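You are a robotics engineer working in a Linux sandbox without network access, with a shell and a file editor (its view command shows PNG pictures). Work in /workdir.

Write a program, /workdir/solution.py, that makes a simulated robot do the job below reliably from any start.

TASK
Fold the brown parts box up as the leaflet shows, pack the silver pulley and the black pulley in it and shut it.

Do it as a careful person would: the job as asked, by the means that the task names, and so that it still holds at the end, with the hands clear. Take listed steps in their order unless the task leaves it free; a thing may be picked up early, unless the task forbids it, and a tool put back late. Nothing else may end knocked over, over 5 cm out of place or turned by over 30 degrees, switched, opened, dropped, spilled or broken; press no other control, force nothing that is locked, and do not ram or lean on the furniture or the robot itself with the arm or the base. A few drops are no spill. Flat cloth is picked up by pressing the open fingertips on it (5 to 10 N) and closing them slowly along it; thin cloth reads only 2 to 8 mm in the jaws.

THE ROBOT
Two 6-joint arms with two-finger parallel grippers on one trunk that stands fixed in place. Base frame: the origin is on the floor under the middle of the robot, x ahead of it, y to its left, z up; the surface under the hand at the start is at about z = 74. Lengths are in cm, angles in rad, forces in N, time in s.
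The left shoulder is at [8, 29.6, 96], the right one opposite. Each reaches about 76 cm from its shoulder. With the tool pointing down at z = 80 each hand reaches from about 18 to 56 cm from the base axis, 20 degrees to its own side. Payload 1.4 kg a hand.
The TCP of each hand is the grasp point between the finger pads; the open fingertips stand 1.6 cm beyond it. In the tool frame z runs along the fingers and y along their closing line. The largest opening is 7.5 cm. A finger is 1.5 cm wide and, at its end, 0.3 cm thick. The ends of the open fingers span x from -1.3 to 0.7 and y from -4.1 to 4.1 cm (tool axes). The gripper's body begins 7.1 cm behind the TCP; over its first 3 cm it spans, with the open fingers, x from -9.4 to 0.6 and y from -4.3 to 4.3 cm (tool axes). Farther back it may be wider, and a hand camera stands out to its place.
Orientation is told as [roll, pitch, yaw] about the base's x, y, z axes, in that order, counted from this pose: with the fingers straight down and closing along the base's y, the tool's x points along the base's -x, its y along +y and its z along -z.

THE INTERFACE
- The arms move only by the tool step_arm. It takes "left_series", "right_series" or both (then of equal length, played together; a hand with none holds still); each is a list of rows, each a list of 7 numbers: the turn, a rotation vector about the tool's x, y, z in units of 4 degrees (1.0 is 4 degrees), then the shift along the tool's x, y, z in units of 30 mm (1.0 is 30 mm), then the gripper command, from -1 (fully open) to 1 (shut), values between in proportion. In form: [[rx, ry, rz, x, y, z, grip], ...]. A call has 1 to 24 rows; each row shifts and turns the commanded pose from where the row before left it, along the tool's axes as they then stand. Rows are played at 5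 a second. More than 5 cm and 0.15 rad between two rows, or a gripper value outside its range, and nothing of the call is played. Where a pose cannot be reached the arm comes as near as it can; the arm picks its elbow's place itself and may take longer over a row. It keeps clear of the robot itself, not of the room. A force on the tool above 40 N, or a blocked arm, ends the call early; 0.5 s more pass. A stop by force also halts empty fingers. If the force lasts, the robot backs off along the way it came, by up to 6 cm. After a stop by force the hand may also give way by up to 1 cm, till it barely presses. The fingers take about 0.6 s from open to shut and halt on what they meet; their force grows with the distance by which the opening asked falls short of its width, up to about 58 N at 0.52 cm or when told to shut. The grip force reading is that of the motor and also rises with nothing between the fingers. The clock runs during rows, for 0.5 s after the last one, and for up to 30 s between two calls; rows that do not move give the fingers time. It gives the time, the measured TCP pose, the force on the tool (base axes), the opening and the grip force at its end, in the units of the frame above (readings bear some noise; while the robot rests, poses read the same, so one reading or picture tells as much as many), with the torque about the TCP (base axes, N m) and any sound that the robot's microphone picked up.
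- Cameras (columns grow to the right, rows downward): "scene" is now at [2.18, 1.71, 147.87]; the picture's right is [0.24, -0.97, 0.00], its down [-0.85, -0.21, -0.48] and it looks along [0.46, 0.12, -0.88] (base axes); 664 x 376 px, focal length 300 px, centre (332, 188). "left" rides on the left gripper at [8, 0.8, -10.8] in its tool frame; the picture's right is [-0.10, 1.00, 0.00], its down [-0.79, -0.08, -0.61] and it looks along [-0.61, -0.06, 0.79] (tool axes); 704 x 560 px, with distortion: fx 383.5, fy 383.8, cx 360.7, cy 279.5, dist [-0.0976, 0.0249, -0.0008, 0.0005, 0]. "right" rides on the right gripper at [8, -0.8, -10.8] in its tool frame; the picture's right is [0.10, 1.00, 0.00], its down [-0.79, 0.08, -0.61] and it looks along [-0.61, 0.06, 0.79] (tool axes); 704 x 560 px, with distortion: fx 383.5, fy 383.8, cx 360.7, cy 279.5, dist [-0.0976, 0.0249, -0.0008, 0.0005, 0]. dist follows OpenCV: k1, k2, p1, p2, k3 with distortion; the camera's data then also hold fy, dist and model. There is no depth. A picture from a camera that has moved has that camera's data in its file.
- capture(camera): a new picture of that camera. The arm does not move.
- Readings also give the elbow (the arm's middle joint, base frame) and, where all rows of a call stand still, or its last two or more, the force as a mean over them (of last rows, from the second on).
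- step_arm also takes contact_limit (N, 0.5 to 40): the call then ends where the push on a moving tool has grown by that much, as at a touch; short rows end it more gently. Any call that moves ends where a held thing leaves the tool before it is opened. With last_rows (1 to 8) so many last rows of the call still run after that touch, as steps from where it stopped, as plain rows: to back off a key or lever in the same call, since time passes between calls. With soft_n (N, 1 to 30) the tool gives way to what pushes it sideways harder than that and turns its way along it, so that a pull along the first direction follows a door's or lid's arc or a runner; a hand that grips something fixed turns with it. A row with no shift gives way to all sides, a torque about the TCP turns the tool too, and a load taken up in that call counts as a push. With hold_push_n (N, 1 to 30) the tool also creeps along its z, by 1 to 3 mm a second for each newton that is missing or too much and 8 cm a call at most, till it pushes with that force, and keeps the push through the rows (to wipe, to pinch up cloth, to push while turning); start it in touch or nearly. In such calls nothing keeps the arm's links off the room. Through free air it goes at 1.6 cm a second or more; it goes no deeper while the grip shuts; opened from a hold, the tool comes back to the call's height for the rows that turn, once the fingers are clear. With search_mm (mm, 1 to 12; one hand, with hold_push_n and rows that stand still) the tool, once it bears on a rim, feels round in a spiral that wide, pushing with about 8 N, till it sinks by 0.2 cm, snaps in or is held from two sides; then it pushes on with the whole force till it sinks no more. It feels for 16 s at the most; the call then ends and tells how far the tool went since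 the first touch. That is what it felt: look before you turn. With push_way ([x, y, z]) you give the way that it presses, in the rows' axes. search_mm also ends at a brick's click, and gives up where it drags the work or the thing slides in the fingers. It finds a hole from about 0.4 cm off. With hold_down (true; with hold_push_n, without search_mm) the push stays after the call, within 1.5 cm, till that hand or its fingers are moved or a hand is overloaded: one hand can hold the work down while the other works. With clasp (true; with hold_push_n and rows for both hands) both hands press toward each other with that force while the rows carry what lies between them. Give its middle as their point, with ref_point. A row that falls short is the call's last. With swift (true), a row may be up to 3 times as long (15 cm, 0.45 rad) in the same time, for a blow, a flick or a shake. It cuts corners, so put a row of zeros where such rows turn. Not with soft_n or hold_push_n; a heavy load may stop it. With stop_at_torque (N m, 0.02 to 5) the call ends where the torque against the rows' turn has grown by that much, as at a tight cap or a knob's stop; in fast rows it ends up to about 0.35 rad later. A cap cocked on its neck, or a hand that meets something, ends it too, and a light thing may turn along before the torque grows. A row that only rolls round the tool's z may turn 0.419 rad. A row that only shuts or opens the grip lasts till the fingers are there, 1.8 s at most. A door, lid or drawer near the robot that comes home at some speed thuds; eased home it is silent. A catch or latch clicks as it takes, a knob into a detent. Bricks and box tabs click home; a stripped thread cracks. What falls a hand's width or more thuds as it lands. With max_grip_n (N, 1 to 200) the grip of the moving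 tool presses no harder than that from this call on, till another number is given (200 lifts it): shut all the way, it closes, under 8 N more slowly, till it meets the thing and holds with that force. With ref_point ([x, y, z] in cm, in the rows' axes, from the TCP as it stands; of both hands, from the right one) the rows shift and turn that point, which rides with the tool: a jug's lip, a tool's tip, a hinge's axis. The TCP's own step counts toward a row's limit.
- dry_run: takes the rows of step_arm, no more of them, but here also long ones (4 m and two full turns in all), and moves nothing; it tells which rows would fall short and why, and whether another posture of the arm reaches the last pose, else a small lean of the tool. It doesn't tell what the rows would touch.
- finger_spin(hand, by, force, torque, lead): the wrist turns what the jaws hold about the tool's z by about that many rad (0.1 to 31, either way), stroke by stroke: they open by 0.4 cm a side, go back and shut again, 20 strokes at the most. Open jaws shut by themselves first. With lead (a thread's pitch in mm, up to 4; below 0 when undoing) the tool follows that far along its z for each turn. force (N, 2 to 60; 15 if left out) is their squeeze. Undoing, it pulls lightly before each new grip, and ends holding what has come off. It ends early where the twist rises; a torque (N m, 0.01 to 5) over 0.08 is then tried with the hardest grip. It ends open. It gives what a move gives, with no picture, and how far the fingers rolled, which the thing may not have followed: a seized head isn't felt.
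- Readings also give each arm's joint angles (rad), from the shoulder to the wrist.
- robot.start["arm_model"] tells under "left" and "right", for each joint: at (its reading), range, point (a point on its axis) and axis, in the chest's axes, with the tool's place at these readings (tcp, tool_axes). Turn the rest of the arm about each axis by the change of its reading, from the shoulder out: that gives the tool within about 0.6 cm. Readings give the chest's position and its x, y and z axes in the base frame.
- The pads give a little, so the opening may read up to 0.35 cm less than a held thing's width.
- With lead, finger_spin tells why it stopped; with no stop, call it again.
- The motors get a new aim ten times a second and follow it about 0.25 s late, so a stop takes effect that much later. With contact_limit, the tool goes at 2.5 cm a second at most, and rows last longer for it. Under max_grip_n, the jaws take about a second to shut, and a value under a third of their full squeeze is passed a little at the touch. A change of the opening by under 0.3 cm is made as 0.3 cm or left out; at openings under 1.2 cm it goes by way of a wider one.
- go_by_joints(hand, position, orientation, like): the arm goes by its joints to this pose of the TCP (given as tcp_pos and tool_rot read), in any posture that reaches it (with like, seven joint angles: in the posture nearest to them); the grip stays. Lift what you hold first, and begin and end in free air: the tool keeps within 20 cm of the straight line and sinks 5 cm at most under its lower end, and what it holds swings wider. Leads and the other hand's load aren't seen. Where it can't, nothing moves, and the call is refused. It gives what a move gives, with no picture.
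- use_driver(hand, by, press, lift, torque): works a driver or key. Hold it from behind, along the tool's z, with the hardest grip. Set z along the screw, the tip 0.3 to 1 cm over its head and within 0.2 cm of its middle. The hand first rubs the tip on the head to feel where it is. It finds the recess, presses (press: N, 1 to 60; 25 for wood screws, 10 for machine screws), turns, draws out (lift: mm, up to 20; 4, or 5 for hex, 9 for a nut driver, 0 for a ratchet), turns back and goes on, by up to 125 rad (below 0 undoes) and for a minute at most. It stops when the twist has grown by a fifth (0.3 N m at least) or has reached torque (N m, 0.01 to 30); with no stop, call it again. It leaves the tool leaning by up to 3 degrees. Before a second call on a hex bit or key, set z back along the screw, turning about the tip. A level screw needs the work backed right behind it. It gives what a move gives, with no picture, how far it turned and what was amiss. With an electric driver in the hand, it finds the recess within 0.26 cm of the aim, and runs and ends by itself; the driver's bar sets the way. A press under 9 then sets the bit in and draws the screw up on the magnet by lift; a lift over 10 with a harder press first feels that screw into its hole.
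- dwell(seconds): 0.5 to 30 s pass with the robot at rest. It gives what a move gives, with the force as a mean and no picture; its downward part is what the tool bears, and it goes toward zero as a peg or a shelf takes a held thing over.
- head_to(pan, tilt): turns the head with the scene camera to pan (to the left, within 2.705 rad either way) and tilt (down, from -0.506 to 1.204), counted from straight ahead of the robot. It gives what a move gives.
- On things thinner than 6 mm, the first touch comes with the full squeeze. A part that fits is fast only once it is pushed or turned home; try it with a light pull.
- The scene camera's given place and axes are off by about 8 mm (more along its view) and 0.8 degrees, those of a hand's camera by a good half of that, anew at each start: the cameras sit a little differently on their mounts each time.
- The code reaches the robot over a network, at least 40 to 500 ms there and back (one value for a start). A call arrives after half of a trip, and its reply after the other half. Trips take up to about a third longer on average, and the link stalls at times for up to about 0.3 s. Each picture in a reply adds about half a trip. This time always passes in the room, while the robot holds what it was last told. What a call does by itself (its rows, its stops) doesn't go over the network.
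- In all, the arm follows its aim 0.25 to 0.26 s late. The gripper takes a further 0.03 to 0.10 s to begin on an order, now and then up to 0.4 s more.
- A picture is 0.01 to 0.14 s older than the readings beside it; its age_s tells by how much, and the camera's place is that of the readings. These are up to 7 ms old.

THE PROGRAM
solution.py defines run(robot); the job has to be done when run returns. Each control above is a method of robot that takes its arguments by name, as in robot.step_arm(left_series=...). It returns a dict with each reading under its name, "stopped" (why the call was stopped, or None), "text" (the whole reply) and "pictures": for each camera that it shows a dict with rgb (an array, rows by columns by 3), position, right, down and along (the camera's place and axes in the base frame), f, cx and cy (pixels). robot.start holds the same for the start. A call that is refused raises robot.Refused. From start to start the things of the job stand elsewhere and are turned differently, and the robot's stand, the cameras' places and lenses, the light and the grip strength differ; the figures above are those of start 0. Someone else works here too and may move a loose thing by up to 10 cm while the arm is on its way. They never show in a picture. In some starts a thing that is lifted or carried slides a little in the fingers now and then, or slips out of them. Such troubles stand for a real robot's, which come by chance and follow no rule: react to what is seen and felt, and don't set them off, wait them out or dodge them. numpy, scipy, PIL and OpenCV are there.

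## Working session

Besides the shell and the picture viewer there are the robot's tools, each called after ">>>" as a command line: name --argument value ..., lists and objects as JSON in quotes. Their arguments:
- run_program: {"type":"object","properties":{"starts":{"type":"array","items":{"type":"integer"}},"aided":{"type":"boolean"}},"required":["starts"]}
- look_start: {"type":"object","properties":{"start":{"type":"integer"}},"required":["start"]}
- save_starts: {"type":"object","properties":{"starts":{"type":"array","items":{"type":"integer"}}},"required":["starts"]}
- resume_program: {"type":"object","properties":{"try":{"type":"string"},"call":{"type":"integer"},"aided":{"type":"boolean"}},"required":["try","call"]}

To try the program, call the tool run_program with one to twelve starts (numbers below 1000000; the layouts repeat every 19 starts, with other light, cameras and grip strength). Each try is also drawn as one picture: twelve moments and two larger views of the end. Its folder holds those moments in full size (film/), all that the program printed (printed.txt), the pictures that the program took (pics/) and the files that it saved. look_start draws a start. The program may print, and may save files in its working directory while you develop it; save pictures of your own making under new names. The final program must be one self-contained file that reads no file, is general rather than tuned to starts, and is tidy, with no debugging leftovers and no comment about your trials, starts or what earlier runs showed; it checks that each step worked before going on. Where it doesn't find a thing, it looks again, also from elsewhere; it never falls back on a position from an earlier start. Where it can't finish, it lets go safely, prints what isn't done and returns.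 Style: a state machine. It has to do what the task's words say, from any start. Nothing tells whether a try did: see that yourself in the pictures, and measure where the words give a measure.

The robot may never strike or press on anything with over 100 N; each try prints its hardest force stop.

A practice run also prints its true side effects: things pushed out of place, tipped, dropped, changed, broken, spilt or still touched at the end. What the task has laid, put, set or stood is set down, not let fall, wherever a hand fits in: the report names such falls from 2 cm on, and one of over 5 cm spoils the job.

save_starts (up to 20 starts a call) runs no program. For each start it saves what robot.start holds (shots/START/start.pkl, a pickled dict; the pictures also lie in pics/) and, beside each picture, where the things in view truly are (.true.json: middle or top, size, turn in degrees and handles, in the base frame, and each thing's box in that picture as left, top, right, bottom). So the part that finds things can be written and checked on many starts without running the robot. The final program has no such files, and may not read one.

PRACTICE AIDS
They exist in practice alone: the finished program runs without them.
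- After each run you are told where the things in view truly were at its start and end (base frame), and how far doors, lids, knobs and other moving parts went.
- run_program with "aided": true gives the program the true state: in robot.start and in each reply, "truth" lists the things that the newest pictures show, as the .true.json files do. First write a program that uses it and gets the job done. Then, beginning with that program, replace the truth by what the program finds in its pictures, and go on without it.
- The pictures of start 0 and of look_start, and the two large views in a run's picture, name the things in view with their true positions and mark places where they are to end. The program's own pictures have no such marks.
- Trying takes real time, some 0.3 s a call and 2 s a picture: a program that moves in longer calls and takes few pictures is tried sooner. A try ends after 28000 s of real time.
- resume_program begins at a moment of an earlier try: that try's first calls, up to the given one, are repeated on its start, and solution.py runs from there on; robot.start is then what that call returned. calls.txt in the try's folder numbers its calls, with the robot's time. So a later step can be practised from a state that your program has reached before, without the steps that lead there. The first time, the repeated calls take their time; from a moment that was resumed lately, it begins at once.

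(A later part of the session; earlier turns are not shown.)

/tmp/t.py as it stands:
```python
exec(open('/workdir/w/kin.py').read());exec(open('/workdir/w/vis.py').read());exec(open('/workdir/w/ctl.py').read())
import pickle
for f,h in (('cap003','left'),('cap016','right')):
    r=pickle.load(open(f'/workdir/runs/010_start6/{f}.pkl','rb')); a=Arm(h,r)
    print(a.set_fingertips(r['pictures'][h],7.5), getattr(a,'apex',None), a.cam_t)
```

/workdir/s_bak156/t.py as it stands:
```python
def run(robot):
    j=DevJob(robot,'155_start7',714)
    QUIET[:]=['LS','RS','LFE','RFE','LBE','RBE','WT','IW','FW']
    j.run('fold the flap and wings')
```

>>> resume_program --try "158_start29" --call 159 --aided true

```text
start 29: the program ran to its end; ended at 707 s after 112 calls; force stops 0; side effects: none; picture: runs/172_start29/film.png
truly, at the start (base frame, cm): brown parts box middle [34.3, 7.8, 74.1], turned -15.0 degrees; silver pulley middle [45.6, -18.8, 75.3], turned -70.0 degrees; brown parts box inside top [34.4, 8.0, 74.3], turned -15.0 degrees; black pulley middle [54.8, -14.5, 75.3], turned 177.0 degrees; brown parts box left side middle [23.6, 10.7, 74.1], turned to 0.0 degrees (shut 90.0, open 0.0); brown parts box inner wall middle [30.5, -6.3, 74.1], turned to 0.0 degrees (shut 90.0, open 0.0); brown parts box left front ear middle [21.0, 0.8, 74.1], turned to 0.0 degrees (shut 90.0, open 0.0); brown parts box wall top middle [31.1, -4.2, 74.1], turned to 0.0 degrees (shut 90.0, open 0.0); brown parts box right front ear middle [42.4, -4.9, 74.1], turned to 0.0 degrees (shut 90.0, open 0.0); brown parts box left back ear middle [26.2, 20.4, 74.1], turned to 0.0 degrees (shut 90.0, open 0.0); brown parts box front wall middle [31.7,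 -2.0, 74.1], turned to -0.0 degrees (shut 90.0, open 0.0); brown parts box back wall middle [36.9, 17.6, 74.1], turned to -0.0 degrees (shut 90.0, open 0.0); brown parts box right side middle [45.1, 4.9, 74.1], turned to 0.0 degrees (shut 90.0, open 0.0); brown parts box left lid wing middle [29.7, 29.8, 74.1], turned to 0.0 degrees (shut 90.0, open 0.0); brown parts box lid middle [39.4, 26.9, 74.1], turned to 0.0 degrees (shut 90.0, open 0.0); brown parts box right back ear middle [47.6, 14.7, 74.1], turned to 0.0 degrees (shut 90.0, open 0.0)
truly, at the end (base frame, cm): brown parts box middle [35.9, 5.0, 74.2], turned -5.0 degrees; silver pulley middle [29.4, -28.1, 75.3], turned -69.0 degrees; brown parts box inside top [36.0, 5.1, 74.3], turned -5.0 degrees; black pulley middle [41.1, -28.0, 75.3], turned 177.0 degrees; brown parts box lid flap middle [38.5, 33.7, 74.3], turned to 7.1 degrees (shut 90.0, open 0.0); brown parts box lid middle [37.7, 24.6, 74.2], turned to -0.0 degrees (shut 90.0, open 0.0); brown parts box left lid wing middle [27.6, 25.8, 74.3], turned to 4.8 degrees (shut 90.0, open 0.0); brown parts box right lid wing middle [47.8, 24.0, 74.3], turned to 7.3 degrees (shut 90.0, open 0.0); brown parts box back wall middle [36.8, 15.0, 74.2], turned to 0.0 degrees (shut 90.0, open 0.0); brown parts box left back ear middle [25.8, 15.9, 74.2], turned to 0.0 degrees (shut 90.0, open 0.0); brown parts box right back ear middle [47.9, 14.0, 74.2], turned to 0.0 degrees (shut 90.0, open 0.0); brown parts box left side middle [24.9, 5.9, 74.2], turned to 0.0 degrees (shut 90.0, open 0.0); brown parts box right side middle [47.0, 4.0, 74.2], turned to 0.0 degrees (shut 90.0, open 0.0); brown parts box front wall middle [35.1, -5.1, 74.2], turned to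 -0.0 degrees (shut 90.0, open 0.0); brown parts box inner wall middle [34.7, -9.6, 74.2], turned to 0.0 degrees (shut 90.0, open 0.0); brown parts box left front ear middle [24.0, -4.3, 74.2], turned to 0.0 degrees (shut 90.0, open 0.0)
truly, parts that move: brown parts box left side turns from 90 (shut) to 0 (open) degrees: 0 at the start, 0 to 0 on the way, 0 at the end; brown parts box inner wall turns from 90 (shut) to 0 (open) degrees: 0 at the start, 0 to 0 on the way, 0 at the end; brown parts box left front ear turns from 90 (shut) to 0 (open) degrees: 0 at the start, 0 to 0 on the way, 0 at the end; brown parts box wall top turns from 90 (shut) to 0 (open) degrees: 0 at the start, 0 to 0 on the way, 0 at the end; brown parts box right front ear turns from 90 (shut) to 0 (open) degrees: 0 at the start, 0 to 0 on the way, 0 at the end; brown parts box left back ear turns from 90 (shut) to 0 (open) degrees: 0 at the start, 0 to 0 on the way, 0 at the end; brown parts box front wall turns from 90 (shut) to 0 (open) degrees: -0 at the start, -0 to -0 on the way, -0 at the end; brown parts box back wall turns from 90 (shut) to 0 (open) degrees: -0 at the start, -0.1 to -0 on the way, 0 at the end
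```

```bash
cd /workdir; grep POP runs/172*/log.txt | cut -c1-260
```

```text
POP RW {}  0(0.45 g23 i0.19 P1) | 5(0.42 g23 i0.31 P3) 9(0.45 g23 i0.27 P1) 12(0.45 g23 i0.26 P0) 0(0.83 g0 i0.09 P-0) rest 0.1
POP RW {'stop': 0.1}  0(0.18 g22 i0.70 P0) | 5(0.22 g20 i0.73 P3) 9(0.22 g19 i0.69 P0) 13(0.22 g19 i0.69 P-0) 0(0.96 g0 i0.50 P-2) rest 0.1
POP RW {'g2': 16}  1(0.39 g23 i0.56 P2) | 5(0.49 g14 i0.47 P3) 0(0.69 g0 i0.41 P0) rest 0.1
POP RW {'P': 5}  1(0.35 g23 i0.66 P1) | 5(0.35 g23 i1.00 P9) 9(0.35 g23 i1.01 P5) 13(0.35 g22 i1.06 P6) 16(0.35 g23 i1.25 P4) 20(0.35 g22 i1.03 P2) 26(0.35 g22 i0.91 P1) rest 7.3
POP LW {}  1(0.45 g23 i-0.72 P3) | 5(0.45 g24 i-0.81 P5) 8(0.45 g24 i-0.72 P2) 12(0.45 g23 i-0.66 P1) 0(0.90 g0 i-0.79 P1) rest 0.1
POP LW {'stop': 0.1}  0(0.18 g20 i-0.19 P2) | 4(0.22 g19 i-0.15 P3) 9(0.22 g23 i-0.17 P1) 13(0.22 g23 i-0.16 P2) 17(0.25 g22 i-0.16 P2) 20(0.32 g18 i-0.21 P1) 5(0.76 g0 i-0.30 P-0) rest 4.7
POP FL {}  1(0.47 g19 i0.03 P1) | 4(0.47 g18 i0.09 P3) 8(0.47 g19 i0.04 P1) -0(0.75 g0 i-0.05 P-2) rest 0.1
POP FL {'stop': 0.1}  0(0.10 g21 i0.36 P2) | 4(0.13 g19 i0.37 P2) 9(0.13 g18 i0.30 P1) 12(0.37 g18 i0.12 P-0) 0(0.71 g0 i0.01 P0) rest 0.1
POP FL {'g2': 16}  1(0.24 g20 i0.36 P1) | 4(0.27 g19 i0.39 P3) 9(0.27 g18 i0.34 P-0) 13(0.30 g18 i0.33 P1) 16(0.30 g17 i0.36 P1) 21(0.30 g16 i0.33 P-0) 27(0.34 g14 i0.33 P-1) rest 7.1
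```

```bash
cd /workdir; wc -l s/*.py; cat s/h_fold.py
```

```text
   141 s/a_kin.py
    89 s/b_box.py
   243 s/c_rig.py
   279 s/d_eye.py
   188 s/e_ways.py
   222 s/f_base.py
   195 s/g_ready.py
   250 s/h_fold.py
    90 s/j_lid.py
   107 s/k_states.py
    39 s/t.py
   101 s/x_dev.py
  1944 total
    # ---- folding

    def pinch_at(self, name):
        fold = FOLDS[name]
        pinches = [Pinch(fold, hand, along, flip, pitch) for hand in SIGN for along in np.linspace(-fold.slack, fold.slack, 5)
                   for flip in (0, 1) for pitch in (-24, -12, 0, 12, 22)]
        avoid = Shape(self.angles).rims(without=[name] + ['front wall'] * (name == 'inner wall'))
        pinch = pinches[self.pick([(p.hand, p.keys(), 0.25 * abs(p.R[2, 0])) for p in pinches], 'the ' + name, avoid)]
        self.note('pinch', name, pinch.hand, pinch.point, math.degrees(math.asin(pinch.R[2, 0])))
        self.rig.park(OTHER[pinch.hand])
        return pinch

    def hover(self, hand, way, height=10, close_look=True):
        planned = self.box
        self.approach(hand, way, height)
        self.sense(hand if close_look else None)
        if apart(self.box, planned) > 2.5:
            raise Setback('the box has moved')

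    def reach_out(self, name):
        """How far beyond its crease a panel reaches, with what it carries."""
        shape, fold = Shape(self.angles), FOLDS[name]
        carried = CARRIES[NAMES.index(name)][RIM_PANEL] & ~np.isin(RIM_PANEL, [NAMES.index(ear) for ear in EARS]) & (np.abs(RIM[:, 1] + 16.7) > 0.15)
        return float(((shape.points()[carried, :2] - fold.point) @ fold.outward).max())

    def land(self, pinch, name, roll, wide, press):
        """Come down astride the panel and stand the inner finger on the card."""
        aside = pinch.out * np.clip(pinch.inset + self.reach_out(name) + 0.8 - wide, 0, 1.5)
        above = [pinch.way(-2.3, wide, lift=lift) for lift in (7, 1)]
        self.hover(pinch.hand, above[0]._replace(tip=above[0].tip + aside))
        self.steer(pinch.hand, [above[1]._replace(tip=above[1].tip + aside), pinch.way(-2.3, wide, lift=0.6, rows=2)], (1, 1, 0), 3, max_grip_n=200)
        self.move(pinch.hand, [pinch.way(-2.3, wide, 0, 2), pinch.way(roll, wide, press, 4)])

    def leave_pinch(self, pinch, name, roll, width, press, most, also=()):
        wide = min(OPEN, max(6.3, width + 1))
        self.move(pinch.hand, [pinch.way(roll, width + 0.3, press, jaws=min(OPEN, width + 1)), pinch.way(roll, wide, press * 0.8, 2),
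                               pinch.way(roll, wide, 0, 5), pinch.way(roll * 0.8, wide, lift=3.5), pinch.way(0, wide, lift=7)], max_grip_n=200)
        self.sense(pinch.hand, [(name, -1, most), *also] + [('wall top', 0, most / 2)] * (name == 'inner wall'))

    def bite(self, name):
        """Take a flat panel between its cut edge and its crease and roll the hand, far enough for the panel to stay off the mat."""
        pinch, press = self.pinch_at(name), 26
        hand, arm, length = pinch.hand, self.arms[pinch.hand], pinch.edge(max(self.angle(name), 0))[0]
        pinch.inset = 2.4
        wide, clear = pinch.inset + length, self.reach_out(name) + 0.7 - length

        def sliding(aside, lift, push=NONE, rows=1):
            way = pinch.tilted(1.5 * self.dip, wide, lift=lift)
            return Way(way.tip + pinch.out * aside, way.R, wide, push, rows)
        self.hover(hand, pinch.way(0, wide, lift=7))
        self.steer(hand, [sliding(clear, 5), sliding(clear, 1.2), sliding(clear, 1.2, rows=2)], max_grip_n=200)
        self.move(hand, [sliding(clear, 0, -Z * 3, 4), sliding(-0.5, 0, -Z * 3 - pinch.out * 3, 5)])
        for dip in self.dip + vec(0, -0.1, 0.08, -0.18):
            if self.catch_crease(pinch, length, dip, press):
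                self.move(hand, [pinch.way(roll, length, press, 2, jaws=length - 0.9) for roll in range(0, ROLL + 1, 4)])
                break
        if arm.squeeze > 10:
            self.rig.wait(12)
        self.note('held', name, self.arms[hand].opening)
        self.leave_pinch(pinch, name, ROLL * (arm.squeeze > 10), length, press, 50)

    def catch_crease(self, pinch, length, dip, press):
        """Slide the inner finger up to the crease under a light load, then press it in and squeeze. Tells whether it holds there."""
        hand, arm, ways = pinch.hand, self.arms[pinch.hand], []
        for width in np.linspace(length + 2.4, length - 0.08, 9):
            pinch.inset = width - length + 0.4
            ways.append(pinch.tilted(dip, width, 13, rows=1 if ways else 4))
        self.move(hand, ways + [pinch.tilted(0.8 * dip, width, press, 5)], max_grip_n=30)
        self.move(hand, [pinch.tilted(0.8 * dip, width, press, rows, length - 0.9) for rows in (4, 2)], max_grip_n=23)
        self.note('catch', float(dip), length - arm.opening, arm.squeeze)
        if 0.08 < length - arm.opening < 0.55 and arm.squeeze > 14:
            return True
        self.move(hand, [pinch.tilted(dip, length, 0, 4), pinch.tilted(dip, length + 1, lift=0.7, rows=3)], max_grip_n=200)
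        pinch.inset = 1.7
        self.move(hand, [pinch.tilted(dip, length + 2.4, lift=0.7, rows=3), pinch.tilted(1.5 * dip, length + 2.4, 3, 3)])
        return False

    def lift(self, name, angle):
        """Bend up a panel that is too low to slide along a finger. Its edge sticks to the outer pad, and the jaws close
        faster than it comes, so that the slipping inner finger keeps up the squeeze."""
        pinch, now, press = self.pinch_at(name), self.angle(name), 25
        hand, arm, reach, (out, height) = pinch.hand, self.arms[pinch.hand], self.reach_out(name), pinch.edge(now)
        pinch.inset = 6.9 - reach
        self.land(pinch, name, -1, OPEN, press)
        for roll in (-1, 3):
            self.move(hand, [pinch.way(roll, min(arm.opening, pinch.inset + out), press, rows, pinch.inset + out - 2) for rows in (4, 2)], max_grip_n=11)
        height, arm.width, ways = height + 0.25, arm.opening, []
        now, inset = pinch.holding(roll, arm.opening + 0.2, height), pinch.inset
        self.note('holding', now, pinch.inset, height)
        for share in np.linspace(0.08, 1, 12):
            pinch.inset = max(0.3, inset - self.slip * share)
            roll, width = pinch.touching(now + share * (angle - now), height)
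            ways.append(pinch.way(min(roll, ROLL), width - 0.2, press))
        self.move(hand, ways, max_grip_n=30)
        self.rig.wait(12)
        self.note('held', name, self.arms[hand].opening, self.arms[hand].squeeze)
        self.leave_pinch(pinch, name, min(roll, ROLL), width, press, 0.72 * (angle + 25))

    def bend(self, name, angle):
        """Bend a steep panel over to that angle and hold it there, so that the crease sets."""
        pinch, now, press = self.pinch_at(name), min(self.angle(name), 88), 25
        hand, reach, height = pinch.hand, max(self.reach_out(name), 0.3), pinch.edge(now)[1] - 0.4
        pinch.inset = np.clip(6.9 - reach, 0.9, 5.3)
        self.land(pinch, name, 3, min(OPEN, pinch.inset + reach + 1), press)
        short = pinch.fingertip_short()
        bears = pinch.fold.load and short < 1 and angle > 140
        steps = pinch.course(now, height, min(angle, 140) if bears or short >= 1 else angle)
        for stage in np.array_split(steps, 4):
            self.move(hand, [pinch.way(roll, width, press, 2) for roll, width in stage], max_grip_n=200)
        roll, width = steps[-1]
        if bears:
            self.move(hand, [pinch.bearing(140 + share * (angle - 140), short, roll * (1 - 0.8 * share), width + 0.5 * share, -pinch.fold.load * (Z + 0.2 * pinch.out), 3)
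                             for share in (0.2, 0.4, 0.6, 0.8, 1, 1)])
        self.rig.wait(15)
        self.note('held', name, self.arms[hand].opening, self.arms[hand].squeeze)
        self.move(hand, [pinch.way(roll, width + 0.3, press, 10 if bears else 1)])
        ears = [ear for ear in EARS if bears and ear.startswith(name[:4])]
        self.angles.update(dict.fromkeys(ears, -22))
        self.leave_pinch(pinch, name, roll, width, press, 0.72 * angle, [(ear, -50, 5) for ear in ears])

    dip, slip = 0.34, 1.2

    def crease(self, name, goal, most):
        """Work on a panel till it stays at the goal angle, bending it no farther than `most`."""
        for _ in range(10):
            if self.angle(name) >= goal:
                return
            if self.angle(name) < 9:
                self.bite(name)
            elif self.angle(name) < 42:
                self.lift(name, min(most, 85))
            else:
                self.bend(name, most)
            self.mark(name)
        raise Setback(f'the {name} does not stay up')

    def fold_ear(self, name, goal=150):
        """Sweep an ear round with the shut fingertips and hold it there. Its side wall is leant out before,
        so that the ear clears the floor, and is set upright again once both its ears are in."""
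        side, start = name.split()[0] + ' side', min(self.angles[name], 60) - (25 if self.angles[name] < 20 else 35)
        last = all(self.angles[ear] > 60 for ear in EARS if ear != name and ear.startswith(name[:4]))
        sweeps = [Sweep(name, hand, R, follow) for hand in SIGN for R, _ in upright_tools((0, 14, 25)) for follow in (0, 0.3, 0.6)]
        options = [(s.hand, [s.way(start, lift=6)] + [s.way(a) for a in (start, 20, 80, goal)], s.penalty()) for s in sweeps]
        i, (holder, hold) = self.pick_with_holder(options, [(x, y) for x in (-4, 4) for y in (-12, -4, 4, 14, 22)], 'the ' + name)
        sweep, hand, way = sweeps[i], sweeps[i].hand, sweeps[i].way
        self.note('ear', hand, holder, hold.tip, sweep.R[:, 2], sweep.R[:, 0], sweep.follow, options[i][2])
        self.rig.park(hand)
        self.hold_down(holder, hold, 12)
        self.hover(hand, way(start, lift=6))
        self.steer(hand, [sweep.at_side(120, 1, lift=3.5), sweep.at_side(120, 1, rows=4)], max_grip_n=200)
        self.steer(hand, [sweep.at_side(95, 1, rows=3)])
        self.move(hand, [sweep.at_side(66, 1, 0.7, rows=6), sweep.at_side(66, 1, 0.7, rows=2)])
        self.move(hand, [sweep.at_side(105, 1, rows=3), sweep.at_side(105, 1, lift=3.5), way(start, lift=5)])
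        self.steer(hand, [way(start, rows=5)])
        for stage in np.array_split(np.linspace(start, goal, 30), 5):
            self.steer(hand, [way(a, 0.7) for a in stage], axes=(0.5, 0.5, 0.5))
        self.move(hand, [way(goal, 0.7, rows=2)])
        self.rig.wait(10)
        self.note('held', name)
        self.move(hand, [way(a, height=1.2) for a in np.linspace(goal, 45, 10)] + [way(45, lift=5)])
        if last:
            self.steer(hand, [sweep.at_side(50, -1, lift=4), sweep.at_side(50, -1, rows=4)])
            self.steer(hand, [sweep.at_side(80, -1, rows=4)])
            self.move(hand, [sweep.at_side(98, -1, 2, rows=5), sweep.at_side(98, -1, 2, rows=4)])
            self.move(hand, [sweep.at_side(65, -1, rows=4), sweep.at_side(65, -1, lift=4), way(45, lift=6)])
        self.let_go(holder)
        self.angles[side] = 89 if last else 80
        self.sense(hand, [(name, -50, 115), (side, 65, 98)])

    def crease_top(self):
        """Push the inner wall upright, take it by its root and roll the hand, so that the narrow wall top stands up too."""
        name, press = 'inner wall', 32
        pinch = self.pinch_at(name)
        hand, arm, pinch.inset = pinch.hand, self.arms[pinch.hand], 2.2
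        span, wide = pinch.inset + CARD / 2, min(OPEN, pinch.inset + self.reach_out(name) + 0.8)
        self.land(pinch, name, -20 / wide, wide, press / 2)
        self.move(hand, [pinch.way(-17 / w, w, press / 2, 2) for w in np.linspace(wide - 0.5, span, 6)] + [pinch.way(-20 / span, span, press, 3)])
        self.move(hand, [pinch.way(-20 / span, span, press, jaws=0), pinch.way(-20 / span, span, press, 4, jaws=0)], max_grip_n=28)
        for roll in (-4, 0, 4, 8, 12, 16, 24, 32, 40):
            span, pinch.inset = arm.opening, arm.opening + 0.3
            self.move(hand, [pinch.way(roll, span, press, 2, jaws=0)] * 2)
        self.rig.wait(10)
        self.note('held', name, arm.opening)
        self.move(hand, [pinch.way(roll, span, press * roll / 60, 2, jaws=0) for roll in (30, 20, 12)])
        tip = pinch.way(12, span).tip
        self.move(hand, [Way(tip + Z * dz, about(pinch.axis, 12) @ pinch.R, width, rows=3) for dz, width in ((0.2, 1.5), (1, 3), (2, 5), (8, 5))], max_grip_n=200)
        self.sense(hand, [('inner wall', 0, 70), ('wall top', 0, 90)])

    def plan_lock(self):
        """A clamp for the front wall, and how the other hand holds the box down."""
        clamps = [Clamp(hand, yaw, pitch, x) for hand in SIGN for yaw in (0, 180) for pitch in (-30, -20, -10, 0, 12, 24) for x in (-5, -2.5, 0, 2.5, 5)]
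        pressing = self.worth(self.rate([(c.hand, [c.way(90, lean, 1, back=-4) for lean in (0, -22)], 0.0) for c in clamps])[0], 0.0)
        options = [(c.hand, [c.before(5), c.way(90, 50, 5), c.way(90, 0, 1)], max(0, COMFORT - worth) + 0.002 * abs(c.x)) for c, worth in zip(clamps, pressing)]
        holds = self.holds([(0, y) for y in (0, 3.5, 11, 15)])
        worth, choice = self.best_pair(options, holds, (), Shape(self.angles).rims())
        return worth, choice and (clamps[choice[0]], holds[choice[1]][1][1])

    def raise_front(self, clamp):
        hand = clamp.hand
        self.hover(hand, clamp.before(5))
        self.steer(hand, [clamp.before(1.5, 4)], max_grip_n=200)
        self.steer(hand, [clamp.before(0, 3)])
        self.move(hand, [clamp.way(25, 50, OPEN, rows=5, height=3)])
        for stage in np.array_split(np.linspace(35, 100, 15), 5):
            self.steer(hand, [clamp.way(a, max(0, 80 - a), OPEN, heading(a + 90) * min(4, (a - 25) / 5)) for a in stage])
        self.steer(hand, [clamp.way(100, lean, OPEN, Y * 6, height=2.9) for lean in (10, 20, 30, 40, 45)])
        self.steer(hand, [clamp.on_hem(self.angle('inner wall') - 30, Y * 6, 8)])

    def roll_hem(self, clamp):
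        """Close the jaws on the front wall and the hem. Where the tabs catch on the floor, the inner finger draws them up."""
        hand, arm, hem = clamp.hand, self.arms[clamp.hand], self.angle('inner wall')
        for stage in np.array_split(np.linspace(hem, 176, 15), 5):
            self.steer(hand, [clamp.on_hem(a, Y * 4 - Z * np.interp(a, (hem, hem + 25, 155), (0, 3, 0))) for a in stage], axes=(1, 0.3, 0.6), max_grip_n=15)
            if arm.opening > arm.width + 1.2:
                raise Setback('the hem does not go over the ears')
        for lean, squeeze in ((0, 15), (9, 26), (15, 36)):
            self.move(hand, [clamp.shut(lean, Y * 2 + Z * lean / 5), clamp.shut(0, Y * 2)], max_grip_n=squeeze)
            if arm.opening < 1.15:
                break
        else:
            raise Setback('the inner wall does not come up to the ears')

    def press_hem(self, clamp):
        """Lean the squeezing jaws inward, so that the inner finger draws the hem down. Tells whether its tabs clicked home."""
        clicks = self.rig.clicks
        for lean, squeeze, press in ((-18, 26, 20), (-22, 34, 25), (-22, 46, 28)):
            self.move(clamp.hand, [clamp.shut(0, Y * 2 - Z * press / 2)], max_grip_n=10)
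            self.move(clamp.hand, [clamp.shut(0, Y * 2 - Z * press / 2), clamp.shut(lean / 2, Y * 2 - Z * press), clamp.shut(lean, Y * 2 - Z * press)], max_grip_n=squeeze)
            if self.rig.clicks >= clicks + 2:
                return True
        return False

    def lock(self):
        """Stand the front wall up and roll the hem down over the ears, while the other hand holds the box; then press the tabs home."""
        clamp, hold = self.choose(self.plan_lock, 'the front wall', 0.08)
        hand, holder, arm = clamp.hand, OTHER[clamp.hand], self.arms[clamp.hand]
        self.note('clamp', hand, clamp.x, clamp.R[:, 0], hold.tip, hold.R[:, 0])
        self.rig.park(hand)
        self.hold_down(holder, hold, 22)
        self.raise_front(clamp)
        self.mark('upright')
        self.roll_hem(clamp)
        self.let_go(holder)
        self.rig.park(holder)
        self.mark('clamped')
        locked = self.press_hem(clamp)
        self.move(hand, [clamp.shut(-10, -Z * 5)._replace(width=arm.opening + 2)], max_grip_n=200)
        self.move(hand, [clamp.way(90, 0, arm.opening + 0.5, rows=3), clamp.way(90, 0, arm.opening + 1, back=7)])
        self.angles.update(dict.fromkeys(('front wall', 'wall top', 'inner wall', 'left front ear', 'right front ear', 'left side', 'right side'), 90))
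        self.sense(hand, [] if locked else SIDES + [('front wall', 10, 100), ('inner wall', 20, 100), ('wall top', 20, 100)])
```

```bash
cd /workdir; cat s/e_ways.py; cat s/t.py
```

```text
# ---------------------------------------------------------------- the job

ROLL = 36           # how far a hand leans over a panel that it folds, in degrees
COMFORT = 0.13      # least joint margin of a planned pose, in rad
LEAST_ROOM = 0.04
GRIP_HEIGHT = 0.6   # of the fingertips over the underside of a pulley
BRIDGE = 0.66       # width of the wall top
HANDOVER = 153      # the lid's swing at which one hand takes it over from the other
SEATS = [(-3.7, 1.5, CARD), (3.7, 1.5, CARD)]       # of the pulleys in the box
FLAT = dict.fromkeys(NAMES[1:], 0.0)
PATIENCE = 5        # setbacks in one state


class Pinch:
    """One finger stands on the card `inset` inside a crease; the other takes the panel beyond it by its edge."""

    def __init__(self, fold, hand, along, flip, pitch):
        self.fold, self.hand, self.out = fold, hand, vec(*fold.outward, 0)
        self.axis = np.cross(self.out, Z)
        self.point = vec(*fold.point, CARD) + along * self.axis
        self.R = tool(math.degrees(math.atan2(self.out[1], self.out[0])) - 90 + 180 * flip, pitch)
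        self.inset = 3.0

    def way(self, roll, width, press=0.0, rows=1, jaws=None, lift=0.0):
        Q = about(self.axis, roll)
        tip = self.point - self.inset * self.out + Q @ (self.out * width / 2 + Z * tip_drop(self.R, 0)) + Z * lift
        return Way(tip, Q @ self.R, width if jaws is None else jaws, press * (0.3 * sind(roll) * self.out - Z), rows,
                   Q @ self.out * -width / 2 * (roll > 0))

    def tilted(self, dip, width, press=0.0, rows=1, jaws=None, lift=0.0):
        """The outer fingertip that much lower than the inner one."""
        return self.way(-math.degrees(dip / width), width, press, rows, jaws, lift)

    def keys(self): return [self.way(0, 6, lift=7), self.way(-6, 6, lift=-2), self.way(ROLL + 4, 4, lift=-4), self.way(0, 6), self.way(ROLL, 4)]

    def edge(self, angle, short=0.0):
        """How far out from the crease and how high over the card the panel's outer face is, that short of its edge."""
        along = self.fold.length - short
        return along * cosd(angle) + CARD / 2 * sind(angle), along * sind(angle) - CARD / 2 * (1 + cosd(angle))

    def bearing(self, angle, short, roll, width, push, rows):
        """The outer fingertip alone on the panel, that short of its edge."""
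        Q, (out, up) = about(self.axis, roll), self.edge(angle, short)
        return Way(self.point + self.out * out + Z * up + Q @ (Z * tip_drop(self.R, 0) - self.out * width / 2), Q @ self.R, width, push, rows)

    def fingertip_short(self):
        """How far short of the edge of a panel that leans over the outer fingertip gets."""
        return max(0.9, self.fold.length - CARD - self.inset * sind(ROLL))

    def holding(self, roll, width, height):
        """The angle of a panel whose edge is held that high on the outer finger; this also tells the true inset."""
        angle = math.degrees(math.asin(min(1, (width * sind(roll) + height * cosd(roll) + CARD) / self.fold.length)))
        self.inset = np.clip(width * cosd(roll) - height * sind(roll) - self.edge(angle)[0], 0.9, self.inset)
        return angle

    def course(self, now, height, angle):
        """Rolls and openings that take the panel over to an angle. Its edge keeps its place on the finger for as long as friction holds it."""
        short, angles = self.fingertip_short(), np.linspace(now + 5, angle, 16)
        free = min([at for at in angles if at - self.touching(at, height)[0] > 48] + [100])
        steps = [self.touching(at, np.interp(at, (free, 120), (height, short))) if at < 120 else self.touching(at, 0, short) for at in angles]
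        return np.minimum(steps, (ROLL, OPEN))

    def touching(self, angle, height, short=0.0):
        """Roll and opening at which that point of the panel lies that high on the outer finger."""
        out, up = self.edge(angle, short)
        span = math.hypot(self.inset + out, up)
        return math.degrees(math.atan2(up, self.inset + out) - math.asin(min(1, height / span))), math.sqrt(max(span ** 2 - height ** 2, 0))


# slack: how far along the crease a pinch may sit; load: the force that bears on the panel when it is bent right over
Fold = namedtuple('Fold', 'point outward length slack load', defaults=(0,))
FOLDS = {'right side': Fold((9.15, 0), (1, 0), 3.92, 4, 23), 'left side': Fold((-9.15, 0), (-1, 0), 3.92, 4, 23),
         'inner wall': Fold((0, -12.73), (0, -1), 3.74, 3), 'front wall': Fold((0, -8.16), (0, -1), 4.7, 3),
         'right wing': Fold((8.68, 20.8), (1, 0), 3.14, 2.5), 'left wing': Fold((-8.68, 20.8), (-1, 0), 3.14, 2.5),
         'flap': Fold((0, 27.34), (0, 1), 3.16, 3)}
EARS = {'right front ear': (1, -1), 'right back ear': (1, 1), 'left back ear': (-1, 1), 'left front ear': (-1, -1)}


FOOT = vec(0, -8.16, CARD / 2)      # the front wall's crease


def heading(angle): return vec(0, -cosd(angle), sind(angle))
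def ridge(wall, top): return FOOT + 3.91 * heading(wall) + BRIDGE * heading(wall + top)


class Clamp:
    """One finger behind the front wall, the other over the hem that it carries."""
    HEIGHT = 2.5

    def __init__(self, hand, yaw, pitch, x): self.hand, self.R, self.x = hand, tool(yaw, pitch), x

    def way(self, wall, lean, width, push=NONE, rows=1, back=0.0, height=HEIGHT):
        """The outer fingertip that high up on the front wall."""
        Q, outer = about(X, lean), FOOT + X * self.x + height * heading(wall) + CARD / 2 * heading(wall - 90)
        return Way(outer + Q @ vec(0, width / 2, back + tip_drop(self.R, 0) / 2), Q @ self.R, width, push, rows)

    def before(self, back=0.0, rows=1):
        """The outer fingertip just over the mat, outside the front wall."""
        return self.way(12, 50, OPEN, rows=rows, back=back, height=5.8)

    def shut(self, lean=0, push=NONE): return self.way(90, lean, 1, push, 5, height=2.1)._replace(width=0)

    def on_hem(self, hem, push=NONE, rows=1):
        """The front wall upright, and the hem bent by that angle."""
        inner = ridge(90, 0.42 * hem) + 2.2 * heading(90 + hem) + CARD / 2 * heading(hem)
        span, lean = inner[1] - FOOT[1] + CARD / 2, max(0, math.degrees(math.atan2(inner[2] - CARD / 2 - self.HEIGHT, inner[1] - FOOT[1] + CARD / 2)))
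        Q, width = about(X, lean), span / cosd(lean)
        return Way(inner + X * self.x + Q @ vec(0, -width / 2, tip_drop(self.R, 0) / 2), Q @ self.R, width, push, rows)


def finger_corners(R, depth):
    """Corners of the shut fingers that far behind their end, from the middle of their end."""
    return np.array([[x * (0.7 + 0.8 * depth * (x < 0)), y * (0.3 + 0.2 * depth), -depth] for x in (-1, 1) for y in (-1, 1)]) @ R.T


class Sweep:
    """Shut fingertips against the outer face of an ear. An ear that is pushed by its upper edge jams on the floor,
    so the tips lead, start low and lift it over the first part of its way."""

    def __init__(self, name, hand, R, follow):
        (self.sx, self.sy), self.hand, self.R, self.follow = EARS[name], hand, R, follow
        self.up, self.inward = self.side_axes(80)

    def side_axes(self, side): return vec(self.sx * cosd(side), 0, sind(side)), vec(-self.sx * sind(side), 0, cosd(side))

    def at_side(self, side, face, push=0.0, lift=0.0, rows=1):
        """Fingertips on the inner (1) or outer (-1) face of the ear's side wall, with the wall at that angle."""
        up, inward = self.side_axes(side)
        reach = (np.r_[finger_corners(self.R, 0), finger_corners(self.R, 1.2)] @ inward * -face).max()
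        return Way(vec(self.sx * 9.15, self.sy * 5.5, CARD / 2 + lift) + up * 2.6 + inward * face * (reach + CARD / 2), self.R, 0.0, -inward * face * push, rows)

    def touch(self, angle, height):
        """Fingertips, tool axes, the ear's normal, and how much farther the fingers stand out at its upper edge than at their end."""
        along, normal = cosd(angle) * self.sy * Y + sind(angle) * self.inward, cosd(angle) * self.inward - sind(angle) * self.sy * Y
        R = rot_z(math.radians(self.sx * self.sy * self.follow * max(angle, 0))) @ self.R
        corners = np.r_[finger_corners(R, 0), finger_corners(R, 3.9 - height)]
        reach = corners @ normal
        lever = np.average(corners @ along, weights=np.exp(4 * reach))
        tip = vec(self.sx * 9.15, self.sy * 7.82, 0) + self.up * height + along * (3.4 - lever) - normal * (reach.max() + CARD / 2)
        return tip, R, normal, reach[4:].max() - reach[:4].max()

    def way(self, angle, push=0.0, lift=0.0, rows=1, height=None):
        tip, R, normal, _ = self.touch(angle, height or np.interp(angle, (-25, 45, 105, 150), (1, 1.7, 2.1, 1.6)))
        return Way(tip + Z * lift, R, 0.0, normal * push, rows)

    def penalty(self): return sum(weight * max(0, self.touch(angle, 1.5)[3] + 0.15) for angle, weight in ((10, 0.15), (40, 0.08), (85, 0.08), (130, 0.03)))


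def lid_frame(swing, crease):
    """The lid's frame when it has swung that far from the mat. Its own crease stays as it is till the back wall stands."""
    back = np.clip(swing - crease, 0, 90)
    return Shape({**FLAT, 'back wall': back, 'lid': swing - back}).frame('lid')


class Pusher(namedtuple('Pusher', 'hand yaw slant x crease')):
    """Shut fingertips behind the box."""

    def on_lid(self, swing, off=0.0):
        R, lid = about(X, -np.interp(swing, (80, 125), (self.slant, 45))) @ tool(self.yaw), lid_frame(swing, self.crease)
        reach = (np.r_[finger_corners(R, 0), finger_corners(R, 3)] @ lid.R[:, 2]).max()
        return Way(lid.out(vec(self.x, np.interp(swing, (25, 100, HANDOVER), (24, 25, 17.5)), -CARD / 2 - reach - off)), R, 0.0)

    def on_wall(self, x, off=NONE, push=0.0, rows=1):
        R = about(X, -25) @ tool(self.yaw)
        return Way(vec(x, 8.16 + CARD / 2 - finger_corners(R, 0)[:, 1].min(), 2.4) + off, R, 0.0, -Y * push, rows)


class Guide(namedtuple('Guide', 'hand yaw pitch x')):
    """Open fingers, the rear one on the lid and the front one before the flap."""
    LEAN = 16

    def way(self, swing, ahead=0.0, lift=0.0, roll=LEAN, pull=0.0, press=0.0, rows=1):
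        lid, Q, R = lid_frame(swing, 0), about(X, 180 + roll), tool(self.yaw, self.pitch)
        rear = vec(self.x, 27.5 - OPEN / cosd(self.LEAN) + ahead, -CARD / 2 - tip_drop(R, 0))
        return Way(lid.out(rear - Q @ Y * OPEN / 2) + Z * lift, lid.R @ Q @ R, OPEN, lid.R @ vec(0, -pull, press), rows)


def grip_offset(R):
    """Where the fingertips are from the middle of the underside of a pulley that they hold."""
    return 0.9 * R[:, 2] * [1, 1, 0] + Z * (GRIP_HEIGHT + tip_drop(R, 0) / 2)


def upright_tools(leans=(0, 14, 27)):
    """Tool axes all round, upright and leaning every way, with the lean of each."""
    return [(about(rot_z(math.radians(way)) @ X, lean) @ tool(yaw), lean) for yaw in range(0, 360, 30)
            for lean in leans for way in range(0, 360 if lean else 1, 45)]


def pop(self,pinch,name,press=26,p0=13,dip=0.34,stop=-0.08,g1=23,g2=None,P=0,top=(0,4,8,12,16,22),inset=0.32):
    fold=FOLDS[name]; hand=pinch.hand; arm=self.arms[hand]; L=fold.length
    pinch.inset=2.4; span=2.4+L
    clear=self.reach_out(name)+0.7-L
    def sliding(aside, lift, push=NONE, rows=1):
        way = pinch.tilted(1.5*dip, span, lift=lift)
        return Way(way.tip + pinch.out * aside, way.R, span, push, rows)
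    def A():
        a=true_state(self.r)[1]; return a.get(name,-1)+(a.get('wall top',0) if name=='inner wall' else 0)
    def inner():
        tip,R=arm.actual(); return -((self.box.into(tip)-pinch.point)@pinch.out-arm.opening/2*abs(R[:,1]@self.box.R@pinch.out))
    def S(): return ' %.0f(%.2f g%.0f i%.2f P%.0f)'%(A(),L-arm.opening,arm.squeeze,inner(),np.array(self.r[hand+'_ft_force'])@self.box.R@pinch.out)
    self.steer(hand,[sliding(clear,1.2),sliding(clear,1.2,rows=2)],max_grip_n=200)
    self.move(hand,[sliding(clear,0,-Z*3,4),sliding(-0.5,0,-Z*3-pinch.out*3,5)])
    ways=[]
    for w in np.linspace(span,L+stop,9):
        pinch.inset=w-L+0.4; ways.append(pinch.tilted(dip,w,p0,rows=1 if ways else 4))
    self.move(hand,ways+[pinch.tilted(0.8*dip,w,press,5)],max_grip_n=30)
    self.move(hand,[pinch.tilted(0.8*dip,w,press,rows,L-0.9) for rows in (4,2)],max_grip_n=g1); out=S()+' |'
    pinch.inset=inset
    for r in top:
        if arm.squeeze<5: break
        way=pinch.way(r,L,press,2,jaws=L-0.9)
        self.move(hand,[way._replace(push=way.push-pinch.out*P)],max_grip_n=g2 or g1); out+=S()
    self.move(hand,[pinch.way(0,L,press,3,jaws=L+0.5),pinch.way(0,L+0.5,0,3),pinch.way(0,L+0.5,lift=3),pinch.way(0,6,lift=7)],max_grip_n=200)
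    return out+' rest %.1f'%A()
def pops(j,name,variants):
    p=j.pinch_at(name); j.hover(p.hand,p.way(0,5,lift=7))
    for k in variants:
        if j.angle(name)>4: break
        try:
            b0=true_state(j.r)[0]; out=pop(j,p,name,**k); b1=true_state(j.r)[0]
            print('POP',SHORT[name],k,out)
            j.sense(p.hand,[(name,0,30)])
        except Setback as e: print('POP',k,str(e)[:90]); j.withdraw(); j.sense(); p=j.pinch_at(name); j.hover(p.hand,p.way(0,5,lift=7))
def run(robot):
    j=DevJob(robot,'158_start29',159); j.trust=True
    V=[{},dict(stop=0.1),dict(g2=16),dict(P=5),dict(press=32),dict(g1=32)]
    for n in ('right wing','left wing','flap'): pops(j,n,V)
```

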